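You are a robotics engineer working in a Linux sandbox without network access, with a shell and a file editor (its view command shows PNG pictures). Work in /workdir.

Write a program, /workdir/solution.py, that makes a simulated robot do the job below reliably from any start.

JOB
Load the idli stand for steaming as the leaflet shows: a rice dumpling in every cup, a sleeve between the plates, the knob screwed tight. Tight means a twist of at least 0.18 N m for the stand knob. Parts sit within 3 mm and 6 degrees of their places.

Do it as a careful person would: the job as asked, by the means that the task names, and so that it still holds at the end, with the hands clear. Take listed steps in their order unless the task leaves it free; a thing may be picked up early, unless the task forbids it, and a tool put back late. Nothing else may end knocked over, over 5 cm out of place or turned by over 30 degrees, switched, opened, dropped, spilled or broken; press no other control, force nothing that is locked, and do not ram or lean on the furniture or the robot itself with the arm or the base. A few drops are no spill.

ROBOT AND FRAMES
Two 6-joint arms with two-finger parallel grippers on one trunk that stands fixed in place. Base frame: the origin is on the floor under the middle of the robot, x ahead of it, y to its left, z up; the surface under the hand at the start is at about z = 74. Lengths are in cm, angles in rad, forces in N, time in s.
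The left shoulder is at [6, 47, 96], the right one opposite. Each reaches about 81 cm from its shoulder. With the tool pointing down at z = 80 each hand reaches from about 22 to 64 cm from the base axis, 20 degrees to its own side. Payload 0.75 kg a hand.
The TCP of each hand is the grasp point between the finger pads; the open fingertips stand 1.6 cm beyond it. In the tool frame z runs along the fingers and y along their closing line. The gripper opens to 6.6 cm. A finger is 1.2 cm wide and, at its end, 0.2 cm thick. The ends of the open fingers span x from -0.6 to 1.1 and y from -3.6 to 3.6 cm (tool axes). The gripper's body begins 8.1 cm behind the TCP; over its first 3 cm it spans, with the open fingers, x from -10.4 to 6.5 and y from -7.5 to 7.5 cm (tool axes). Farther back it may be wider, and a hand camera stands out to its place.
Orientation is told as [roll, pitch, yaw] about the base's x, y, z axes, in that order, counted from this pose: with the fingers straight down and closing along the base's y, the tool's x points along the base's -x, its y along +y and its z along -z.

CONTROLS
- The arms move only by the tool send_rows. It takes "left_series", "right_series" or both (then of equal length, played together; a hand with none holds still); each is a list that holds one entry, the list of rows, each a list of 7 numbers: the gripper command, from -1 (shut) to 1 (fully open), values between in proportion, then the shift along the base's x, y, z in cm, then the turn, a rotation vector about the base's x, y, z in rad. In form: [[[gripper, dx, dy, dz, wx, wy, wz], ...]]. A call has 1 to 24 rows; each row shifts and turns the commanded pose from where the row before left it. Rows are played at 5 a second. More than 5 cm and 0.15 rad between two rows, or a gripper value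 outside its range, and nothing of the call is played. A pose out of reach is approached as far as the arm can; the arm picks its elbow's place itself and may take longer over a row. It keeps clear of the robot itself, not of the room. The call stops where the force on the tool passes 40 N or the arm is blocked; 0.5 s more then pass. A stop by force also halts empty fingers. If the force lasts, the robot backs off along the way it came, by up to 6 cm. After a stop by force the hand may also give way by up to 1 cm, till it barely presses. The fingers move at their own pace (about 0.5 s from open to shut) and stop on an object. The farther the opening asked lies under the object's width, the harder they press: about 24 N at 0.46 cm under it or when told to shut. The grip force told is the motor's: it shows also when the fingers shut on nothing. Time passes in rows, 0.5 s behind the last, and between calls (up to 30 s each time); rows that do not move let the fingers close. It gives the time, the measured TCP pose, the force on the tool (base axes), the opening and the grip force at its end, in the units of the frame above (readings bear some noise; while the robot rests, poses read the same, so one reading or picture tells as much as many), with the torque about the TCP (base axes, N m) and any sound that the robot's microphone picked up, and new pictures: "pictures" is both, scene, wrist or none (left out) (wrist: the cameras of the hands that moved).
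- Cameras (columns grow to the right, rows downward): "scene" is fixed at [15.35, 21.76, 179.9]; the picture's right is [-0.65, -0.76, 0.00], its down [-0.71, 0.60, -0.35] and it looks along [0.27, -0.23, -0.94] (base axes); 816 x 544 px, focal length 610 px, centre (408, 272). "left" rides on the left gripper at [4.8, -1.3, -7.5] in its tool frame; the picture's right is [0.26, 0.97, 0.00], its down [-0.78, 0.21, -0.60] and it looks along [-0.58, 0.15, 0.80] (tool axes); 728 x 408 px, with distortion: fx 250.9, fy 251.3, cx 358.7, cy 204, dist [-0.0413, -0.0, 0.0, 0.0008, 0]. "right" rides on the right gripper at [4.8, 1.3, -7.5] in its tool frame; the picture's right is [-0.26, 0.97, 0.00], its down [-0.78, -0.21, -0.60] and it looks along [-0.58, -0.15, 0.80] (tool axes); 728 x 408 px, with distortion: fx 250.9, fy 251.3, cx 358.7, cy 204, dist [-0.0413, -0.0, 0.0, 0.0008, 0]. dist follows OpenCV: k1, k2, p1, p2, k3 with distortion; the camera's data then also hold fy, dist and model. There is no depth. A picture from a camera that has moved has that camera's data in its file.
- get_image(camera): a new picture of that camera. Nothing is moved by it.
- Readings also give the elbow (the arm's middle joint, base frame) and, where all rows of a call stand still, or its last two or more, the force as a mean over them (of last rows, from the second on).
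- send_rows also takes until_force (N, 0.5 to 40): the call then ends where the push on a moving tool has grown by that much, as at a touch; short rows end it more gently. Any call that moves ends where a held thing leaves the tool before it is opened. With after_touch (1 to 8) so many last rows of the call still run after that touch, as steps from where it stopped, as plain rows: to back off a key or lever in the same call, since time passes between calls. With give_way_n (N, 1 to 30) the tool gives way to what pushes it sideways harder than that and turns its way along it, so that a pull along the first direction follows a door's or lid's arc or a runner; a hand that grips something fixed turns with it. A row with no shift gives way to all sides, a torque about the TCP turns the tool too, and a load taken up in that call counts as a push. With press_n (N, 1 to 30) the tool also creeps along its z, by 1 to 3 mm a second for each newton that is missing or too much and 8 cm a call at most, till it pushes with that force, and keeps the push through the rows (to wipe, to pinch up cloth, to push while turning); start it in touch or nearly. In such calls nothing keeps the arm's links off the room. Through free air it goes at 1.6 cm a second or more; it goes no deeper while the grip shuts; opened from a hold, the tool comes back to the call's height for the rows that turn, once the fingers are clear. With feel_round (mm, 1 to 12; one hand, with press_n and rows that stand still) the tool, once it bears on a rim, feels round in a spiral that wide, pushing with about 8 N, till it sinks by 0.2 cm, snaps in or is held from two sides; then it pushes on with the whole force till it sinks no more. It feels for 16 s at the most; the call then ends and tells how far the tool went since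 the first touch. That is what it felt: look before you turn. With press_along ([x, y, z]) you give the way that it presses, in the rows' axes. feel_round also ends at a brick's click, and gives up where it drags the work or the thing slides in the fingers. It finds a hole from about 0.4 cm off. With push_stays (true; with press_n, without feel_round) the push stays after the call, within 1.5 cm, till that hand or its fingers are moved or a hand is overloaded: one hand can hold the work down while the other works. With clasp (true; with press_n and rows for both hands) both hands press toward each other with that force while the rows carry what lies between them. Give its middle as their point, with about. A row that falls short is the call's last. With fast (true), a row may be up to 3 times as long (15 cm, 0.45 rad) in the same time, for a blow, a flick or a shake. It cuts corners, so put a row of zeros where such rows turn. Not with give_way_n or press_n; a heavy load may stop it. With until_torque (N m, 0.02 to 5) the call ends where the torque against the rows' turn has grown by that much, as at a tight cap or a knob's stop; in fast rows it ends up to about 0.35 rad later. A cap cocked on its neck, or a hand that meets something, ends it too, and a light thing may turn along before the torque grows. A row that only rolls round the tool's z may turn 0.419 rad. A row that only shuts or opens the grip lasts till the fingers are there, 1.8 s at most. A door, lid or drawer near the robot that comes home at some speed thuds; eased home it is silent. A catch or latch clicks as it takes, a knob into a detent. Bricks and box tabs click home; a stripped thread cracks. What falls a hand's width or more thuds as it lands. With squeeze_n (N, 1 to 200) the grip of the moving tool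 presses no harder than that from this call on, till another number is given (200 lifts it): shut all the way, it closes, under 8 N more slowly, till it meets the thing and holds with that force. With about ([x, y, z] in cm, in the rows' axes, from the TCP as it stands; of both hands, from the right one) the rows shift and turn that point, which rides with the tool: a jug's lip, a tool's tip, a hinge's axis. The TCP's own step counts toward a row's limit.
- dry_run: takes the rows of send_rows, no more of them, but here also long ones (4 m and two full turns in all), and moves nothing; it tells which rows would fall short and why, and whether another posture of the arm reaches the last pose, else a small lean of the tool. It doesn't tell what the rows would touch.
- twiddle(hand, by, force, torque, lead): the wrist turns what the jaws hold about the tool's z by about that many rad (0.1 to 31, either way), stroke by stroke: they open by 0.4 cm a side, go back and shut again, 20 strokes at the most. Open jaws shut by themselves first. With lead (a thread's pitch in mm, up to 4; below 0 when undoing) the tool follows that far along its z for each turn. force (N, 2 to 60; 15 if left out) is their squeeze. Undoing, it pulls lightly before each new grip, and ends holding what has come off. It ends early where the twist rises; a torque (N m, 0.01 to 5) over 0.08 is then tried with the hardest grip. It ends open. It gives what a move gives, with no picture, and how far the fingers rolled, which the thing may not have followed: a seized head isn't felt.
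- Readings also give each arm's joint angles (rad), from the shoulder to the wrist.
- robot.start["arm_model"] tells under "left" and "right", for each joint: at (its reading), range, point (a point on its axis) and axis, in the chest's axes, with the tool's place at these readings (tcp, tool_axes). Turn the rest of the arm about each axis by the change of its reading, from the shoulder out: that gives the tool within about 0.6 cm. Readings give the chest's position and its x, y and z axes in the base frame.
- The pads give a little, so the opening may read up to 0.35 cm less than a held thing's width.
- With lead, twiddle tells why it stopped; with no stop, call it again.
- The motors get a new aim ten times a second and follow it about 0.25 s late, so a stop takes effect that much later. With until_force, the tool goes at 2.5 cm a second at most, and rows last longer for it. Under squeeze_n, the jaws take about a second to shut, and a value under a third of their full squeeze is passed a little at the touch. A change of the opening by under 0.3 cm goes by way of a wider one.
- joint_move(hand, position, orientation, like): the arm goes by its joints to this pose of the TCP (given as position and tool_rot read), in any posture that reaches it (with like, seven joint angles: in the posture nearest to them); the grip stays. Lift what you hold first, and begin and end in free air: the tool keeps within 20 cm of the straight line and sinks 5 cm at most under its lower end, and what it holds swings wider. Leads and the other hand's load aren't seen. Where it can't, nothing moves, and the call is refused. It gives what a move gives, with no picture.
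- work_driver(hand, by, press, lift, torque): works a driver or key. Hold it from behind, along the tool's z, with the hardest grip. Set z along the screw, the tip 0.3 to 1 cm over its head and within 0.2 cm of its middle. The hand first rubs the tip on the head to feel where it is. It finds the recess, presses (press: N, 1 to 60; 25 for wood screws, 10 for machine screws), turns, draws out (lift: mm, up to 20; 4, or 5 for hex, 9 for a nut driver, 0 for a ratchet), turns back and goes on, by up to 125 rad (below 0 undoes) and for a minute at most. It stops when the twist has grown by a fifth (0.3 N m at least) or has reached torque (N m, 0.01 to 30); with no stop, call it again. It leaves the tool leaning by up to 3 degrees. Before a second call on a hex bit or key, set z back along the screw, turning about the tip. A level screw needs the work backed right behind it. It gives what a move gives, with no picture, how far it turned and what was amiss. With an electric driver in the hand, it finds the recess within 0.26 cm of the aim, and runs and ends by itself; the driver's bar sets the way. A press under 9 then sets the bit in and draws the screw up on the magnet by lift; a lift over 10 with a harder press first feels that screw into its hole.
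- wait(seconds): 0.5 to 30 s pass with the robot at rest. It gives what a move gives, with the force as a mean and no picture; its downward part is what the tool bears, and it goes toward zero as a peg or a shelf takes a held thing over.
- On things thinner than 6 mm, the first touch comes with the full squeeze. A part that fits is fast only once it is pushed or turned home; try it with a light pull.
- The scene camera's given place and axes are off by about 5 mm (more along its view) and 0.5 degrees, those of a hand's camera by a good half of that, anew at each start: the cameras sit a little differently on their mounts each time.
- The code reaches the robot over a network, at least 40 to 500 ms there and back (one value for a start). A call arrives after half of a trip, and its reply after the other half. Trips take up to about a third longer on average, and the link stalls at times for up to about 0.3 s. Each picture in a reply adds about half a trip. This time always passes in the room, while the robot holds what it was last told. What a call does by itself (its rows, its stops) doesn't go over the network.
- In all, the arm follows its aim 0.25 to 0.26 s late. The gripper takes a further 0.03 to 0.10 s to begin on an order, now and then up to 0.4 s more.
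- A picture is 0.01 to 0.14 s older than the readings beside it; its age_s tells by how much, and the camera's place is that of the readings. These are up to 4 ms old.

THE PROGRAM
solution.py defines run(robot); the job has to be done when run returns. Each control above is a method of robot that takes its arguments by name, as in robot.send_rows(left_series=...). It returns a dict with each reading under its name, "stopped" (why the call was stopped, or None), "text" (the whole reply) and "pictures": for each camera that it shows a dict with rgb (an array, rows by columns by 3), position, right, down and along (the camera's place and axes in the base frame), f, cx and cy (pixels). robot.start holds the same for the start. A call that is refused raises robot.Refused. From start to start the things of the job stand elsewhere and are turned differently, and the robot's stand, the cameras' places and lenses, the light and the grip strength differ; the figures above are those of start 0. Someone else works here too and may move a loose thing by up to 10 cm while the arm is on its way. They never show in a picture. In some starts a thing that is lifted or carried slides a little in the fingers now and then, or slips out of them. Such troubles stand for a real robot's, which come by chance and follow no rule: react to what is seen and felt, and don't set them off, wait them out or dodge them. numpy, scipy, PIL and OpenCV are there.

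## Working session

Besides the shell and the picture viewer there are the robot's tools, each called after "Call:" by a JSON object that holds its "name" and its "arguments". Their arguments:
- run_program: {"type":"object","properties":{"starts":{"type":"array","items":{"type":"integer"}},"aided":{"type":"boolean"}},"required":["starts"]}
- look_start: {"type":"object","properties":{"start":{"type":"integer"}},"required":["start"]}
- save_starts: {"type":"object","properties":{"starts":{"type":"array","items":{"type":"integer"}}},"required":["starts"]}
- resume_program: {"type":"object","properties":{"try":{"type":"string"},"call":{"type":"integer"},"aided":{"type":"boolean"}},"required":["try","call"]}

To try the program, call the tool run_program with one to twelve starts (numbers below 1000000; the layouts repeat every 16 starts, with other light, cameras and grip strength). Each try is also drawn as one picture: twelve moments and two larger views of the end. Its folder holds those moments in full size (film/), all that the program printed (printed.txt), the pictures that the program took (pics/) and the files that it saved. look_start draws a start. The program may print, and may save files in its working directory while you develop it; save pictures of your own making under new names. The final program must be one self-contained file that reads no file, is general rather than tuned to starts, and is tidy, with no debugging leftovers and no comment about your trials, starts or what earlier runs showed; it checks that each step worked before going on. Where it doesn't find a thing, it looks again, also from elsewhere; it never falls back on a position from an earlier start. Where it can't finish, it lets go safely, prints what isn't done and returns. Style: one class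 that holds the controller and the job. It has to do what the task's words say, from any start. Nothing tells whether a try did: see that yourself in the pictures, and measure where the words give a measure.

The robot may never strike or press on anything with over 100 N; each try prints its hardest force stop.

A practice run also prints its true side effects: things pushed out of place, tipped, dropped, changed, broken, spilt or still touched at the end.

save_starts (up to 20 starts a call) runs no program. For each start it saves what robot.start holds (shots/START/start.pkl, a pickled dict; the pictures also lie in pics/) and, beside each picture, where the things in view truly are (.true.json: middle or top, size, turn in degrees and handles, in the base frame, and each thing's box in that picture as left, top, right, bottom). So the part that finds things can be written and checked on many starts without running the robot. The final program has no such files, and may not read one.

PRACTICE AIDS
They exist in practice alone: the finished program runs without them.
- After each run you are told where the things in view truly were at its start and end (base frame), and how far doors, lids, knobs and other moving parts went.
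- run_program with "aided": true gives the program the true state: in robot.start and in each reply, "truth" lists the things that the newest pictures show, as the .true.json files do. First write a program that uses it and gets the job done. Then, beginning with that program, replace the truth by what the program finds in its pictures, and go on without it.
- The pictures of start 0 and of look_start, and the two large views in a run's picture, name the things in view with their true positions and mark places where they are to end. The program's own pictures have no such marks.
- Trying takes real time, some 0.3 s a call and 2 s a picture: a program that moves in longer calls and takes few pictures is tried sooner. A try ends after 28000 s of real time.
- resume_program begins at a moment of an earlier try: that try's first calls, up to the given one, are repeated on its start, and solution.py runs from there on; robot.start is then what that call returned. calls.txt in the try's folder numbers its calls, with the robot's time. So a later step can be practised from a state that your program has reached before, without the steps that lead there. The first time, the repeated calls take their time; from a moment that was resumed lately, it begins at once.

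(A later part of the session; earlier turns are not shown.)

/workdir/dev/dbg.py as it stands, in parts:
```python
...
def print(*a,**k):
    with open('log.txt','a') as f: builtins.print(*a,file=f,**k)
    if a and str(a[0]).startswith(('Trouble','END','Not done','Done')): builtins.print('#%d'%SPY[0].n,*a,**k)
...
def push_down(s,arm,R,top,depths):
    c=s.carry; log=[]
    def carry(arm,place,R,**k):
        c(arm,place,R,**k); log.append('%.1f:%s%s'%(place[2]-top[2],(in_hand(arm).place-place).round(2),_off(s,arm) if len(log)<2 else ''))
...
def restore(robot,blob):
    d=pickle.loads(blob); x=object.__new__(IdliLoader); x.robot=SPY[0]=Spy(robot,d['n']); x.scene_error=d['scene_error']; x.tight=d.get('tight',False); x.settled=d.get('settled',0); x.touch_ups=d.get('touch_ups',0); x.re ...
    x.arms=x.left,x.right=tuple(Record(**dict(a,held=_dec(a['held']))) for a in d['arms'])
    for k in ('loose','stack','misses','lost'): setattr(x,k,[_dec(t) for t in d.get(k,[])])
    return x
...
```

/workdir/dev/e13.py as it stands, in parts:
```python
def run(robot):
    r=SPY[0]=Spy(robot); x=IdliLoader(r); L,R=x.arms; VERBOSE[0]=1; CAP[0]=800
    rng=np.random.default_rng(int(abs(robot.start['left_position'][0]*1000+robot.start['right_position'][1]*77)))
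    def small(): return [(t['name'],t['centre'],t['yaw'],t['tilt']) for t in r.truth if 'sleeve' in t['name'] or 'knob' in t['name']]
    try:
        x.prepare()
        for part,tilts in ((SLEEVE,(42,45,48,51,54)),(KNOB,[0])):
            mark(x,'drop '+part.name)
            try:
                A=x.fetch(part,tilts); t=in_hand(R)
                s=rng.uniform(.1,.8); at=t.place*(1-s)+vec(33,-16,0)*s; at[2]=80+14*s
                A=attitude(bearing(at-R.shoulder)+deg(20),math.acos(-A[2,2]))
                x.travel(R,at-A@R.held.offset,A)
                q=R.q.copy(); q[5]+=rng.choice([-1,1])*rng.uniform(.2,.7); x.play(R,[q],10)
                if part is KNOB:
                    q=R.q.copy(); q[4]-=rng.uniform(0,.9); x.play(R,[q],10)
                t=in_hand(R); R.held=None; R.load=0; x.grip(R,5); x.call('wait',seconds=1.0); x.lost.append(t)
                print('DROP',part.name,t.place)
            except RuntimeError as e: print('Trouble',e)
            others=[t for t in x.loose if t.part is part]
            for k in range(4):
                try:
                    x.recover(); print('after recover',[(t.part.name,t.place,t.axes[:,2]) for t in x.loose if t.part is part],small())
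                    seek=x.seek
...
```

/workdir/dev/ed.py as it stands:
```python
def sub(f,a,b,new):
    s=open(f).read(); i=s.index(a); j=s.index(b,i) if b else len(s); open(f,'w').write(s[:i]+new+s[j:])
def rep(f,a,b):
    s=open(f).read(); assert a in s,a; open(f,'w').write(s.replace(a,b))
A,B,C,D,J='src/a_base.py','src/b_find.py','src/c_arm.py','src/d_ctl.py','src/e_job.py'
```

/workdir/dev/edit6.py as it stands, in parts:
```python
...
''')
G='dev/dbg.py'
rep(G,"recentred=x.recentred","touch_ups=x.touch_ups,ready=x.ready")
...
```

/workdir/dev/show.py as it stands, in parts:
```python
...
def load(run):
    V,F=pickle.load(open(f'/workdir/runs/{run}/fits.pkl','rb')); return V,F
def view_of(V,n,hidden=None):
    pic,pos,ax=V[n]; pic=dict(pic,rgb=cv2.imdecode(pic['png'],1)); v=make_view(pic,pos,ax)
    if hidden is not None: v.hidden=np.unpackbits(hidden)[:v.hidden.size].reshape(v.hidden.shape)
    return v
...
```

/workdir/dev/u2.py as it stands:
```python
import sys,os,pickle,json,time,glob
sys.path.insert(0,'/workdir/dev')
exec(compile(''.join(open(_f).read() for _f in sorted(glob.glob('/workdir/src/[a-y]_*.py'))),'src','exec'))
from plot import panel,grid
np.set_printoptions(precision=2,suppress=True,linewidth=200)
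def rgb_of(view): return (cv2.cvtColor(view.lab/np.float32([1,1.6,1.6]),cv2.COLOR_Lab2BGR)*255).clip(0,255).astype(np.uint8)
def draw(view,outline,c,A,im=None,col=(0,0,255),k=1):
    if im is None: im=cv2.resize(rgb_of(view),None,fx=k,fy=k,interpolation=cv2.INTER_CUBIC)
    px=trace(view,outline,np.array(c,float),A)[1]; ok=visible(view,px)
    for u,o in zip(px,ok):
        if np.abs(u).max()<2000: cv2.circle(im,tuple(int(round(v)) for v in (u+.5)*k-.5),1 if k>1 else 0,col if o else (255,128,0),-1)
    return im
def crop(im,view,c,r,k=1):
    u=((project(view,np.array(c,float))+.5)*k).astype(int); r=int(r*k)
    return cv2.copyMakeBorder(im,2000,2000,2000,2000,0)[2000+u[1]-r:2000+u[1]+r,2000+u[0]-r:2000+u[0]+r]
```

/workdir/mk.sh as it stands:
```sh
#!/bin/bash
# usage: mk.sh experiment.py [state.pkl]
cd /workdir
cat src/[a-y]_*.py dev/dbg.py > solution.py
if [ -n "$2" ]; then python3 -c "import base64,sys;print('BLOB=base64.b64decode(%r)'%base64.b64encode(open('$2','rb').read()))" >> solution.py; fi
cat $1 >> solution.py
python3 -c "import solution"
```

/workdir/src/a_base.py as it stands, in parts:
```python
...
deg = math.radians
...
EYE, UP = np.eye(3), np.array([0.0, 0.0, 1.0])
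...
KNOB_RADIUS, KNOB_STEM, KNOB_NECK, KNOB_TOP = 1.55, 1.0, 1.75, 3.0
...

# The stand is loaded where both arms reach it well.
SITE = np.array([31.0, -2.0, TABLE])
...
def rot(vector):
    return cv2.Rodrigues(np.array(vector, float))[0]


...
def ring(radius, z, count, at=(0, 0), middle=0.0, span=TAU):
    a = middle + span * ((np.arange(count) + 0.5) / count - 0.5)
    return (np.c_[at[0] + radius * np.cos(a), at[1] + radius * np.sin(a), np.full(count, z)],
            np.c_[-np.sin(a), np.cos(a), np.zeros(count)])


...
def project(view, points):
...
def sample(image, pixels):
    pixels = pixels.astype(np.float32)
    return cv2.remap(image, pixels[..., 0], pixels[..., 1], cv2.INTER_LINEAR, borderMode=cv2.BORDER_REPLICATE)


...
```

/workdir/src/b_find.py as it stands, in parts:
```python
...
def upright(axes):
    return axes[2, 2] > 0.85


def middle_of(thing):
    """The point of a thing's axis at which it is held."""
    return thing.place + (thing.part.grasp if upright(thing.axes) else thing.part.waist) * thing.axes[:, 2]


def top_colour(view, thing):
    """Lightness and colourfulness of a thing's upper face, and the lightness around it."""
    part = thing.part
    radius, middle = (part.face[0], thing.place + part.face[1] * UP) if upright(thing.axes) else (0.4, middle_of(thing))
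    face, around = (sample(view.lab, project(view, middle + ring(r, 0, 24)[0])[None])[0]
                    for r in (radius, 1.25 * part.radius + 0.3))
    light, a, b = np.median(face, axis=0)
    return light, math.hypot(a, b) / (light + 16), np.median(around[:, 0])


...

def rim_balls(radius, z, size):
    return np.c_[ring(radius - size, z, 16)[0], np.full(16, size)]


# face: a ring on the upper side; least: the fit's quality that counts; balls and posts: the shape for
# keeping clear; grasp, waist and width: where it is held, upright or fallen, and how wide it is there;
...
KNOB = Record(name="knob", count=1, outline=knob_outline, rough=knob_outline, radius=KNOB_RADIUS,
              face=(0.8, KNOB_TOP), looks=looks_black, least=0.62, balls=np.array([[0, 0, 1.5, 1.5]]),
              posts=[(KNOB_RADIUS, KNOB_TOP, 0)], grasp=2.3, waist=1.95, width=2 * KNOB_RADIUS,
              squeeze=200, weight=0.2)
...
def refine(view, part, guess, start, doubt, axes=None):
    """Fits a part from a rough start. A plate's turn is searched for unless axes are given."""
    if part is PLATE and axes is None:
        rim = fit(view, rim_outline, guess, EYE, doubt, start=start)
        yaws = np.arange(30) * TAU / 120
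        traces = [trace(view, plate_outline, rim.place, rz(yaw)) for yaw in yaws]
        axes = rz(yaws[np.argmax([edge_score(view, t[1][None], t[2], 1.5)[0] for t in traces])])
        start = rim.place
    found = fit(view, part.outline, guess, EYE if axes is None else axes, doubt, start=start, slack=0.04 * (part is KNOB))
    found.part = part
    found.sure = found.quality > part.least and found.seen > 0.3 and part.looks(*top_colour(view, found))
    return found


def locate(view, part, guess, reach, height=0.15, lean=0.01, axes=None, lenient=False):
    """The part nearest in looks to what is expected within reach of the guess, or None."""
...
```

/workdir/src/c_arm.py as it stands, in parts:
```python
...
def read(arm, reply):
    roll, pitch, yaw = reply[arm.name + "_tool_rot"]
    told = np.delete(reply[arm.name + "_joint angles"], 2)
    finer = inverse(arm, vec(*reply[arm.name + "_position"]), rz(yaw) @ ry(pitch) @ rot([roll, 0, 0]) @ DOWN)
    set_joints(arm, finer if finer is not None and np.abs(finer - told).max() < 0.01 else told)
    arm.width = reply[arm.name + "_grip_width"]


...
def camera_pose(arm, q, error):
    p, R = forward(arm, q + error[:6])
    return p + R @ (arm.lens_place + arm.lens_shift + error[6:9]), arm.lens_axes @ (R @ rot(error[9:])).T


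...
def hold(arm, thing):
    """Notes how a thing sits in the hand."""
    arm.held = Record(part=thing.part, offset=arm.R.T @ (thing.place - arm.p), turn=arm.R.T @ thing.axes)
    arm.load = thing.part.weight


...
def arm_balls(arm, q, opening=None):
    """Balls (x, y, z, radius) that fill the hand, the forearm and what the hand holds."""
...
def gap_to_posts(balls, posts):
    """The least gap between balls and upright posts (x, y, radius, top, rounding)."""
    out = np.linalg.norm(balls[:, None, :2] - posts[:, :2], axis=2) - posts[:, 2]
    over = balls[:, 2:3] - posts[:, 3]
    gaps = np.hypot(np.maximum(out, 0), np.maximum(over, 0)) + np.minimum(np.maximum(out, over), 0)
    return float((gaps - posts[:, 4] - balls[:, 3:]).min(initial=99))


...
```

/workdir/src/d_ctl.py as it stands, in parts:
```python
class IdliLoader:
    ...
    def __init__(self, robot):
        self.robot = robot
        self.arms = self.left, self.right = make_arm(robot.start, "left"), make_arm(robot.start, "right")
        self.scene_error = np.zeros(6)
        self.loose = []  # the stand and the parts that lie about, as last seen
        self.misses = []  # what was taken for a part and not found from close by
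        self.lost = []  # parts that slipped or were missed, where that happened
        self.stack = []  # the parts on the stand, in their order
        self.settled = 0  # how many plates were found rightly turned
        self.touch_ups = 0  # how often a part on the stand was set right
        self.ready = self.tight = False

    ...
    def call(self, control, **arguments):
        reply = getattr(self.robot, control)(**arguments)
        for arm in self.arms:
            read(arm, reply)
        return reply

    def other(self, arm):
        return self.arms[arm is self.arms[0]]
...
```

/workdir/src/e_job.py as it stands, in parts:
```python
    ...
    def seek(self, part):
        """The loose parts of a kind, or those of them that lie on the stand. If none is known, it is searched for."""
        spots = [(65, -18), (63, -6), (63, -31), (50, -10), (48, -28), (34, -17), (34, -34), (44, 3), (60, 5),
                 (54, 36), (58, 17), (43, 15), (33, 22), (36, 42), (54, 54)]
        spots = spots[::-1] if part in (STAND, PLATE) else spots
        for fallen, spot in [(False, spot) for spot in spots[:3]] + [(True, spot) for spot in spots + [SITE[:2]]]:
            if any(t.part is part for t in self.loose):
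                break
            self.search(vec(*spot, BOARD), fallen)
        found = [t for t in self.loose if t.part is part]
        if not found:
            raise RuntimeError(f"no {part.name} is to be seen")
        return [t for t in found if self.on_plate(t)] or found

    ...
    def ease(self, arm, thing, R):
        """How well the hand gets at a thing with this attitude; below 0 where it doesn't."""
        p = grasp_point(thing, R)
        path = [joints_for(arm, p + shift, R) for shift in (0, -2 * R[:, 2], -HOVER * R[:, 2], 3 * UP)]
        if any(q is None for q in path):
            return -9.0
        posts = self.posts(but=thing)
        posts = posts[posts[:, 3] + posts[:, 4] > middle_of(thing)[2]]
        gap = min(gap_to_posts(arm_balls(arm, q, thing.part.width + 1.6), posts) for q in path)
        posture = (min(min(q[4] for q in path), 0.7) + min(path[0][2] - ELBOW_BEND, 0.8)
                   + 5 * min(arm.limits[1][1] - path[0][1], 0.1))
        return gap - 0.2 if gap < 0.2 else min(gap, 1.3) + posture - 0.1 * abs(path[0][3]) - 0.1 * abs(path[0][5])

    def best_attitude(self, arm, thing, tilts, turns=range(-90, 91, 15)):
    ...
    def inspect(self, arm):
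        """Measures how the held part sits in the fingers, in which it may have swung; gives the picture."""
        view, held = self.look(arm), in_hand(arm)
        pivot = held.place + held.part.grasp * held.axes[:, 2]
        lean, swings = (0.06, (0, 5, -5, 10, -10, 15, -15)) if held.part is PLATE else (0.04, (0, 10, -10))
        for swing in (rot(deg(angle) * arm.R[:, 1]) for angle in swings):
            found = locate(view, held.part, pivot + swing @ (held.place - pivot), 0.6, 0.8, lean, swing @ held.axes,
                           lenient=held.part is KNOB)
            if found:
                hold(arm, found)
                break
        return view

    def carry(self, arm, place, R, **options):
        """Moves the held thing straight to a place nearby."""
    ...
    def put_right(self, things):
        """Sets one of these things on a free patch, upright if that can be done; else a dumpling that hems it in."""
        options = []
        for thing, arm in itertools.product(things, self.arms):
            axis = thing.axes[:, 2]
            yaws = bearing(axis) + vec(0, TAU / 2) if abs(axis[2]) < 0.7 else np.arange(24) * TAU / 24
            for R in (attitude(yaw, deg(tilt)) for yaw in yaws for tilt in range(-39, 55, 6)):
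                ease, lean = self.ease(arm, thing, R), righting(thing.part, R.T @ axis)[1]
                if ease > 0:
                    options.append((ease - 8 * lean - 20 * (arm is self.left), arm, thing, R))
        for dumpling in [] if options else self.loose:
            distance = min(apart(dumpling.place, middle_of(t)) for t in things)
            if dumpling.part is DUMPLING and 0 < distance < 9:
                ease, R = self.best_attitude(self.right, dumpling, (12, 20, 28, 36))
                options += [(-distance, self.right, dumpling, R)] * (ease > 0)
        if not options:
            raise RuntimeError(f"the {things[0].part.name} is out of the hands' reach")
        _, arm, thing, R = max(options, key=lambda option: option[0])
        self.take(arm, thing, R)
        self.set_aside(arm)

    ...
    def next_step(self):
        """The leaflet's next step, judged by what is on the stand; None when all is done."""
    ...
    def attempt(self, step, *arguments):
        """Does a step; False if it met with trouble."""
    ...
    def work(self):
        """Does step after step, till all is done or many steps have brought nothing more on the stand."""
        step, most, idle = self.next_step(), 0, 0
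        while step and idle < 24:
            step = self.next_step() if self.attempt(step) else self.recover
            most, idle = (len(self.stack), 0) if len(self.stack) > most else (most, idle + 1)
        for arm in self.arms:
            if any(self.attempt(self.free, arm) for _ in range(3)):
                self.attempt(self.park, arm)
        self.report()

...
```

View /workdir/dev/a.png

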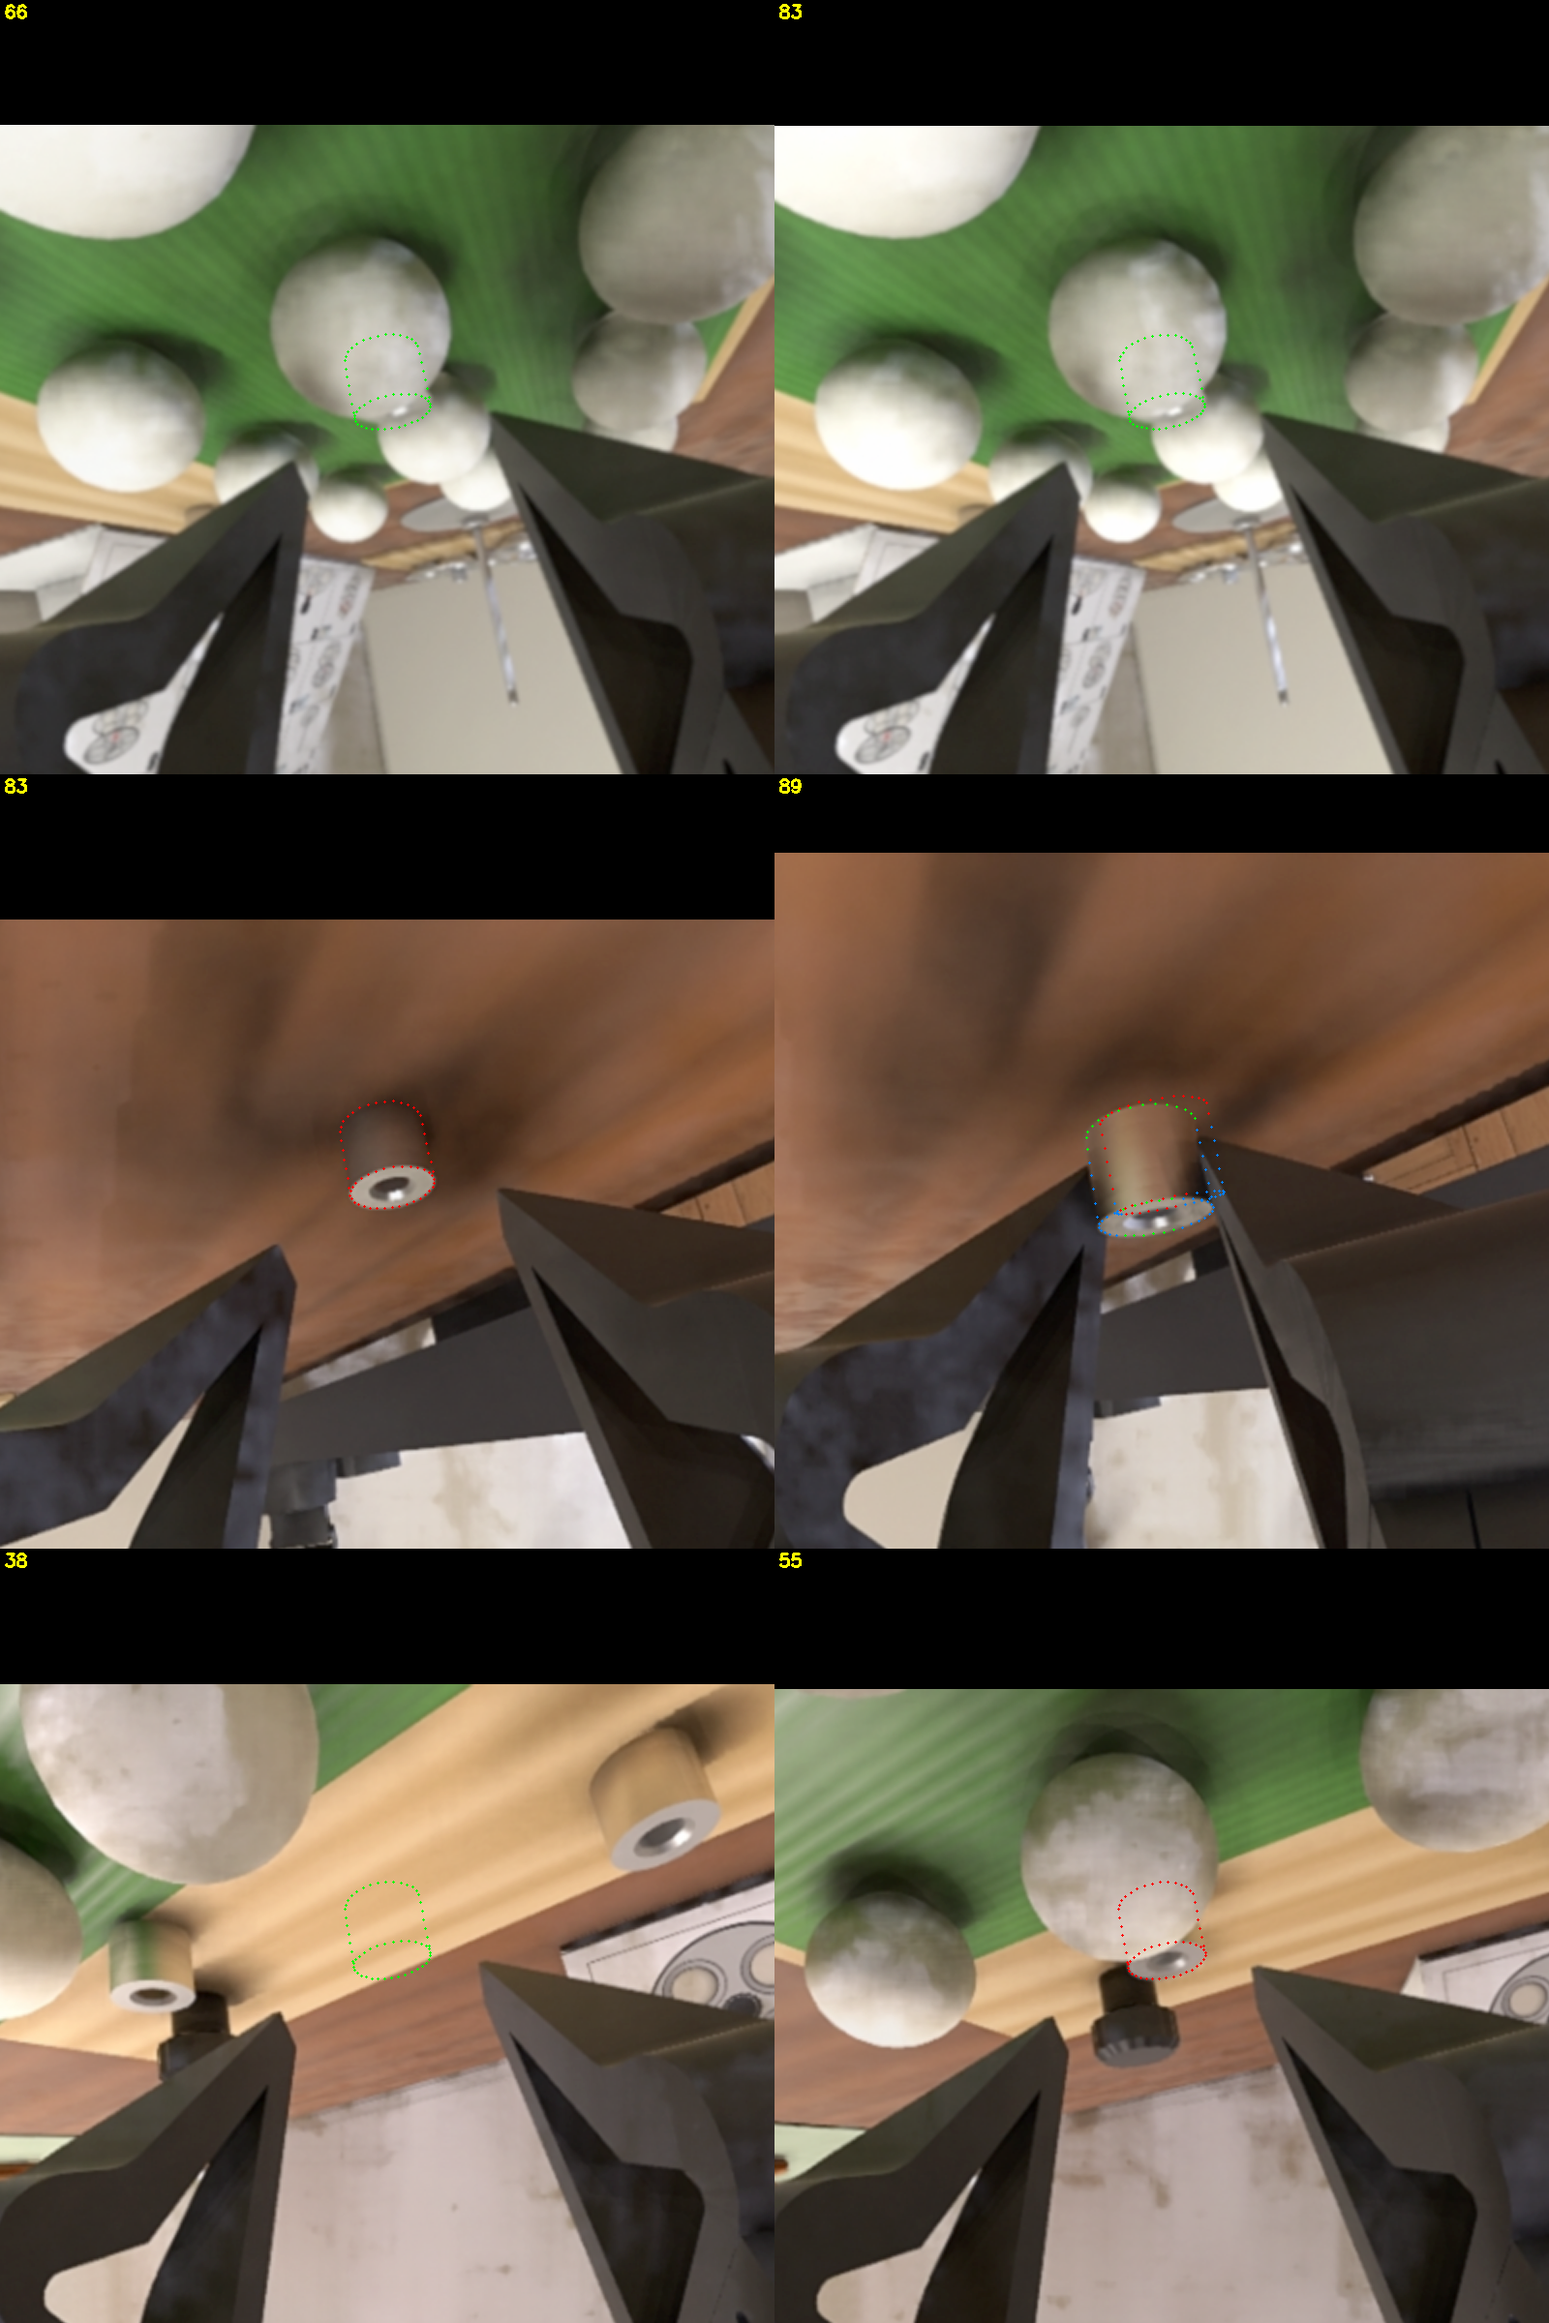

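```bash
cd /workdir && cat > dev/kc.py <<'E'
import sys; sys.path.insert(0,'/workdir/dev')
from show import *
KNOB.looks=lambda *a:True
def feats(v,f):
    out=[]
    ar=np.median(sample(v.lab,project(v,f.place+KNOB_TOP*UP+ring(1.25*KNOB_RADIUS+.3,0,24)[0])[None])[0][:,0])
    for r,z in ((.8,3),(1.3,2.5),(1.4,2.4)):
        l=sample(v.lab,project(v,f.place+ring(r,z,24)[0])[None])[0][:,0]; out+=[np.median(l)/ar,np.percentile(l,20)/ar]
    return np.round(out,2),round(float(ar))
for run in sorted(glob.glob('/workdir/runs/02[124]_*')):
    run=run.split('/')[-1]; V,F=load(run); seen=0
    for n,name,guess,f,hid,extra in F:
        if name!='knob' or seen>2: continue
        v=view_of(V,n,hid); g=locate(v,KNOB,guess,*extra[0],**extra[1])
        if g: seen+=1; print(run,n,guess.round(0),'was',bool(f),'q %.2f'%g.quality,*feats(v,g))
E
python3 dev/kc.py; grep -h "^    #.* sleeve.*seen 0.[3-7]" runs/021_*/log.txt | awk '{for(i=1;i<=NF;i++) if($i=="'"'"'q") printf "%s ", $(i+1)}'; echo; python3 - <<'E'
import pickle,glob,collections,numpy as np
for run in sorted(glob.glob('/workdir/runs/021_*')):
    V,F=pickle.load(open(run+'/fits.pkl','rb')); by=collections.defaultdict(list)
    for n,name,guess,f,hid,extra in F:
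        if name!='rod' and len(extra[0])==4 and extra[0][0]==.6 and extra[0][1]==.8: by[n].append((name,f and round(f[2],2)))
    print(run[-8:],[(n,v[0][0],[q for _,q in v]) for n,v in by.items() if len(v)>1 or v[0][0]=='plate'])
E
```

```text
021_start10 431 [ 64. -23.  75.] was True q 0.92 [0.49 0.46 0.48 0.38 0.49 0.36] 49
021_start10 447 [ 30. -22.  74.] was True q 0.89 [0.31 0.28 0.33 0.21 0.34 0.22] 53
021_start10 454 [31. -2. 92.] was False q 0.88 [0.87 0.83 0.85 0.74 0.84 0.69] 20
021_start11 422 [31. -3. 89.] was False q 0.68 [2.3  1.74 1.8  1.29 1.66 1.09] 39
021_start11 437 [31. -3. 89.] was False q 0.62 [2.32 1.93 1.75 1.16 1.65 1.  ] 38
021_start11 440 [ 64. -27.  75.] was True q 0.93 [0.5  0.48 0.5  0.36 0.5  0.34] 42
021_start12 458 [31. -2. 89.] was False q 0.66 [2.05 1.77 1.63 1.09 1.54 1.03] 44
021_start12 501 [31. -2. 89.] was False q 0.68 [2.13 1.86 1.76 1.19 1.7  1.07] 45
021_start12 504 [ 64. -26.  75.] was True q 0.91 [0.31 0.3  0.3  0.24 0.3  0.22] 77
021_start13 524 [ 64. -30.  75.] was True q 0.91 [0.55 0.54 0.46 0.35 0.46 0.35] 42
021_start13 543 [ 30. -22.  74.] was True q 0.84 [0.27 0.26 0.27 0.24 0.28 0.21] 42
021_start13 552 [31. -2. 91.] was True q 0.75 [0.65 0.61 0.67 0.57 0.67 0.57] 18
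021_start3 439 [ 68. -19.  75.] was True q 0.94 [0.5  0.48 0.49 0.33 0.51 0.33] 40
021_start3 459 [ 30. -22.  74.] was True q 0.87 [0.32 0.26 0.33 0.19 0.33 0.17] 46
021_start3 468 [31. -3. 91.] was True q 0.89 [0.6  0.58 0.6  0.51 0.59 0.51] 25
021_start5 408 [ 63. -18.  75.] was True q 0.91 [0.27 0.25 0.26 0.2  0.27 0.19] 63
021_start5 425 [ 30. -22.  74.] was True q 0.85 [0.32 0.28 0.32 0.16 0.34 0.16] 41
021_start5 436 [31. -3. 91.] was True q 0.82 [0.49 0.46 0.49 0.43 0.5  0.43] 25
021_start6 449 [ 63. -21.  75.] was True q 0.94 [0.26 0.25 0.25 0.16 0.26 0.17] 69
021_start6 466 [ 30. -22.  74.] was True q 0.88 [0.25 0.21 0.27 0.16 0.28 0.19] 39
021_start6 473 [31. -3. 91.] was False q 0.80 [0.73 0.69 0.71 0.63 0.72 0.55] 15
021_start7 429 [31. -2. 89.] was False q 0.71 [2.05 1.86 1.73 1.11 1.63 0.95] 48
021_start7 432 [ 65. -26.  75.] was True q 0.94 [0.52 0.51 0.51 0.38 0.51 0.39] 51
021_start7 451 [ 30. -22.  74.] was True q 0.92 [0.33 0.32 0.36 0.27 0.36 0.24] 54
021_start8 404 [31. -2. 90.] was False q 0.68 [2.15 1.72 1.65 1.43 1.64 1.2 ] 38
021_start8 407 [ 64. -31.  75.] was True q 0.93 [0.46 0.44 0.34 0.26 0.34 0.27] 51
021_start8 423 [ 30. -22.  74.] was True q 0.88 [0.27 0.25 0.32 0.24 0.3  0.21] 42
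022_start5 408 [ 63. -18.  75.] was True q 0.92 [0.29 0.27 0.28 0.21 0.29 0.21] 74
022_start5 425 [ 30. -22.  74.] was True q 0.84 [0.31 0.25 0.3  0.14 0.33 0.15] 40
022_start5 436 [31. -3. 91.] was True q 0.82 [0.5  0.47 0.5  0.45 0.51 0.45] 27
024_start10 98 [ 64. -23.  75.] was True q 0.92 [0.39 0.37 0.37 0.31 0.38 0.29] 70
024_start10 117 [ 30. -34.  74.] was False q 0.88 [0.96 0.84 0.71 0.16 0.41 0.2 ] 59
024_start10 134 [ 30. -34.  74.] was False q 0.88 [1.   0.88 0.74 0.2  0.36 0.2 ] 59
024_start11 75 [ 65. -27.  75.] was True q 0.94 [0.47 0.46 0.44 0.34 0.45 0.33] 45
024_start11 94 [ 30. -34.  74.] was False q 0.89 [0.78 0.7  0.48 0.16 0.3  0.14] 49
024_start11 111 [ 30. -34.  74.] was False q 0.89 [0.77 0.69 0.43 0.12 0.24 0.13] 47
024_start2 85 [ 63. -28.  75.] was True q 0.91 [0.37 0.34 0.34 0.3  0.34 0.27] 72
024_start2 105 [ 30. -34.  74.] was False q 0.86 [0.81 0.72 0.62 0.11 0.29 0.13] 48
024_start2 122 [ 30. -34.  74.] was False q 0.87 [0.84 0.77 0.65 0.12 0.32 0.14] 50
024_start6 83 [ 63. -21.  75.] was True q 0.94 [0.24 0.22 0.24 0.22 0.26 0.2 ] 68
024_start6 104 [ 30. -34.  74.] was False q 0.89 [1.   0.93 0.63 0.15 0.31 0.14] 48
024_start6 121 [ 30. -34.  74.] was False q 0.87 [1.08 0.95 0.63 0.14 0.35 0.14] 47
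024_start7 104 [ 65. -26.  75.] was True q 0.93 [0.48 0.47 0.44 0.37 0.45 0.35] 61
024_start7 120 [ 30. -34.  74.] was False q 0.90 [0.8  0.74 0.52 0.16 0.32 0.17] 60
024_start7 137 [ 30. -34.  74.] was False q 0.86 [0.81 0.73 0.52 0.16 0.33 0.18] 64
024_start8 104 [ 64. -31.  75.] was True q 0.89 [0.34 0.32 0.32 0.25 0.33 0.24] 66
024_start8 121 [ 30. -34.  74.] was False q 0.87 [0.87 0.78 0.64 0.1  0.3  0.11] 45
024_start8 138 [ 30. -34.  74.] was False q 0.89 [0.85 0.77 0.59 0.12 0.29 0.13] 49
024_start9 98 [ 65. -27.  75.] was True q 0.94 [0.38 0.37 0.37 0.32 0.38 0.29] 61
024_start9 116 [ 30. -34.  74.] was False q 0.88 [0.73 0.66 0.59 0.14 0.34 0.16] 51
024_start9 133 [ 30. -34.  74.] was False q 0.86 [0.73 0.66 0.57 0.13 0.33 0.16] 51
0.82 0.91 0.85 0.96 0.78 0.85 0.87 0.91 0.87 0.82 0.88 0.84 0.92 0.70 0.85 0.92 0.90 0.89 0.89 0.83 0.83 0.85 0.88 0.89 0.88 0.93 0.88 0.92 0.81 0.74 0.78 0.86 0.89 0.91 0.94 0.90 0.86 0.92 0.91 0.95 0.94 
_start10 [(66, 'plate', [np.float64(0.85)]), (230, 'plate', [np.float64(0.83)]), (349, 'plate', [np.float64(0.85)]), (454, 'knob', [None, None, None])]
_start11 [(65, 'plate', [np.float64(0.82)]), (198, 'plate', [np.float64(0.81)]), (344, 'plate', [np.float64(0.84)])]
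_start12 [(101, 'plate', [np.float64(0.86)]), (248, 'plate', [np.float64(0.79)]), (406, 'plate', [np.float64(0.85)])]
_start13 [(89, 'plate', [np.float64(0.78)]), (241, 'plate', [np.float64(0.78)]), (403, 'plate', [np.float64(0.78)]), (414, 'plate', [None, np.float64(0.75)])]
1_start2 [(65, 'plate', [np.float64(0.84)]), (279, 'plate', [np.float64(0.86)]), (291, 'plate', [np.float64(0.82)]), (304, 'plate', [np.float64(0.56)])]
1_start3 [(72, 'plate', [np.float64(0.84)]), (204, 'plate', [np.float64(0.8)]), (329, 'plate', [np.float64(0.84)]), (340, 'plate', [np.float64(0.76)]), (353, 'plate', [np.float64(0.78)])]
1_start5 [(65, 'plate', [np.float64(0.86)]), (188, 'plate', [np.float64(0.82)]), (311, 'plate', [np.float64(0.88)])]
1_start6 [(62, 'plate', [np.float64(0.84)]), (215, 'plate', [np.float64(0.78)]), (349, 'plate', [np.float64(0.83)]), (473, 'knob', [None, None, None])]
1_start7 [(101, 'plate', [np.float64(0.84)]), (225, 'plate', [np.float64(0.82)]), (345, 'plate', [np.float64(0.84)]), (458, 'knob', [None, np.float64(0.4)]), (465, 'knob', [None, None, None]), (475, 'knob', [None, None, np.float64(0.64)]), (484, 'knob', [None, None, None]), (493, 'knob', [None, np.float64(0.45)]), (501, 'knob', [None, None, None])]
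1_start8 [(68, 'plate', [np.float64(0.8)]), (207, 'plate', [np.float64(0.84)]), (320, 'plate', [np.float64(0.85)])]
```

```bash
cd /workdir && cp -r src src_v5 && python3 - <<'E'
import sys; sys.path.insert(0,'dev')
from ed import *
sub(B,'def top_colour','def rim_balls','''def shades(view, thing):
    """A thing's lightness, that of its darker patches, its colourfulness, and the lightness around it."""
    part = thing.part
    radius, middle = part.face[0], thing.place + part.face[1] * UP
    if not upright(thing.axes):
        radius, middle = 0.4, middle_of(thing)
    face, around = (sample(view.lab, project(view, middle + ring(r, 0, 24)[0])[None])[0]
                    for r in (radius, 1.25 * part.radius + 0.3))
    light, a, b = np.median(face, axis=0)
    return Record(light=light, dark=np.percentile(face[:, 0], 25), colour=math.hypot(a, b) / (light + 16),
                  around=np.median(around[:, 0]))


def looks_white(shade):
    return shade.light > 35 and shade.colour < 0.6 and shade.light > 0.9 * shade.around


def looks_steel(shade):
    return shade.light > 15 and shade.colour < 0.5


def looks_black(shade):
    """Judged by the darker patches, as a glossy face may mirror the light."""
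    return shade.dark < 0.66 * shade.around


''')
rep(B,'part.looks(*top_colour(view, found))','part.looks(shades(view, found))')
rep(B,'face=(0.8, KNOB_TOP), looks=looks_black','face=(1.4, 2.4), looks=looks_black')
rep(B,'# face: a ring on the upper side;','# face: a ring where its colour is taken;')
sub(J,'        for swing in (rot(deg(angle) * arm.R[:, 1])','    def carry','''        for swing in (rot(deg(angle) * arm.R[:, 1]) for angle in swings):
            found = locate(view, held.part, pivot + swing @ (held.place - pivot), 0.6, 0.8, lean, swing @ held.axes,
                           lenient=held.part is KNOB)
            if found and found.quality > 0.66:
                hold(arm, found)
                break
        return view

''')
rep(J,'''        gap = min(gap_to_posts(arm_balls(arm, q, thing.part.width + 1.6), posts) for q in path)
''','''        gap = min(gap_to_posts(arm_balls(arm, q, thing.part.width + 1.6), posts) for q in path)
        sight_line = np.linspace([*camera_pose(arm, path[2], arm.error)[0], 0], [*middle_of(thing), 0.4], 20)
        if any(t is thing for t in self.loose) and gap_to_posts(sight_line[:-2], posts) < 0:
            return -1.0
''')
rep(J,'"""How well the hand gets at a thing with this attitude; below 0','"""How well the hand sees and gets at a thing with this attitude; below 0')
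rep(J,'''                options += [(-distance, self.right, dumpling, R)] * (ease > 0)
''','''                if ease > 0:
                    options.append((-distance, self.right, dumpling, R))
''')
rep(J,'''        if not found:
            raise RuntimeError(f"no {part.name} is to be seen")''','''        if not found:
            self.misses.clear()
            raise RuntimeError(f"no {part.name} is to be seen")''')
rep(D,'''        for arm in self.arms:
            read(arm, reply)
        return reply
''','''        for arm in self.arms:
            read(arm, reply)
        self.clock = reply["time"]
        return reply
''')
rep(D,'''        self.scene_error = np.zeros(6)
''','''        self.clock, self.scene_error = robot.start["time"], np.zeros(6)
''')
sub(J,'        """Does step after step','        for arm in self.arms:\n            if any(self.attempt','''        """Does step after step, till all is done or nothing more has come on the stand for long."""
        step, most, idle, since = self.next_step(), 0, 0, self.clock
        while step and idle < 24 and self.clock - since < PATIENCE:
            step, idle = self.next_step() if self.attempt(step) else self.recover, idle + 1
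            if len(self.stack) > most:
                most, idle, since = len(self.stack), 0, self.clock
''')
rep(A,'''# The stand is loaded where''','''# After so many seconds with nothing more on the stand, the job is given up.
PATIENCE = 1000

# The stand is loaded where''')
rep('dev/dbg.py',"x.ready=d.get('ready',True)","x.ready=d.get('ready',True); x.clock=robot.start['time']")
E
grep -n "top_colour" src/*.py dev/*.py | head; python3 dev/lint.py | grep -v "unused local"; python3 dev/mock.py "range(16)"
```

```text
dev/dr2.py:20:                s+='     %s %s %s q %.2f lean %.0f yaw %.0f e %.1f L %s\n'%(label,part.name,c,f.quality,np.degrees(math.acos(np.clip(f.axes[2,2],-1,1))),np.degrees(bearing(f.axes[:,2])),e,np.round([top_colour(v,f)[0] for v in views]))
dev/edit3.py:3:sub(B,"def top_colour(","def looks_white(",'''def upright(axes):
dev/edit3.py:12:def top_colour(view, thing):
dev/edit3.py:23:rep(B,"part.looks(*top_colour(view, part, found.place))","part.looks(*top_colour(view, found))")
dev/edit3.py:46:    found.sure = found.quality > part.least and found.seen > 0.3 and part.looks(*top_colour(view, found))
dev/edit5.py:3:sub(B,"def middle_of(","def top_colour(",'''def middle_of(thing):
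dev/kn3.py:9:        print(run,n,g and (g.quality.round(2),g.seen.round(2),g.place-guess,np.degrees(rotvec(g.axes@a[3].T)),np.round(top_colour(v,KNOB,g.place),1)))
dev/t1.py:16:            o.append('%s%.2f(%d,%.2f,%d)'%('' if d<2 else '!',f.quality,*top_colour(v,part,f.place)))
unused globals {'run'}
unused methods {'work', '__init__'} unknown attrs set()
long lines 9 lines 1718
0 gap 1.26 add_dumpling3 time 516 cpu 6
1 gap 1.26 add_dumpling3 time 517 cpu 5
2 gap 1.26 add_dumpling3 time 516 cpu 5
3 gap 1.26 add_dumpling4 time 516 cpu 5
4 gap 1.26 add_dumpling3 time 515 cpu 5
5 gap 1.28 add_dumpling2 time 517 cpu 4
6 gap 1.26 add_dumpling4 time 512 cpu 5
7 gap 1.26 add_dumpling3 time 515 cpu 5
8 gap 1.26 add_dumpling3 time 518 cpu 5
9 gap 1.26 add_dumpling4 time 517 cpu 5
10 gap 1.26 add_dumpling3 time 517 cpu 4
11 gap 1.26 add_dumpling4 time 515 cpu 5
12 gap 1.26 add_dumpling3 time 515 cpu 5
13 gap 1.26 add_dumpling3 time 522 cpu 5
14 gap 1.26 add_dumpling3 time 514 cpu 5
15 gap 1.26 add_dumpling3 time 517 cpu 5
```

```bash
cd /workdir && sed -i 's/CAP\[0\]=800/CAP[0]=560/; s/rng.uniform(.2,.7)/rng.uniform(.5,1.3)/; s/q\[4\]-=rng.uniform(0,.9)/q[4]-=rng.uniform(0.2,1.3)/' dev/e13.py && ./mk.sh dev/e13.py
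```

```text
(no output)
```

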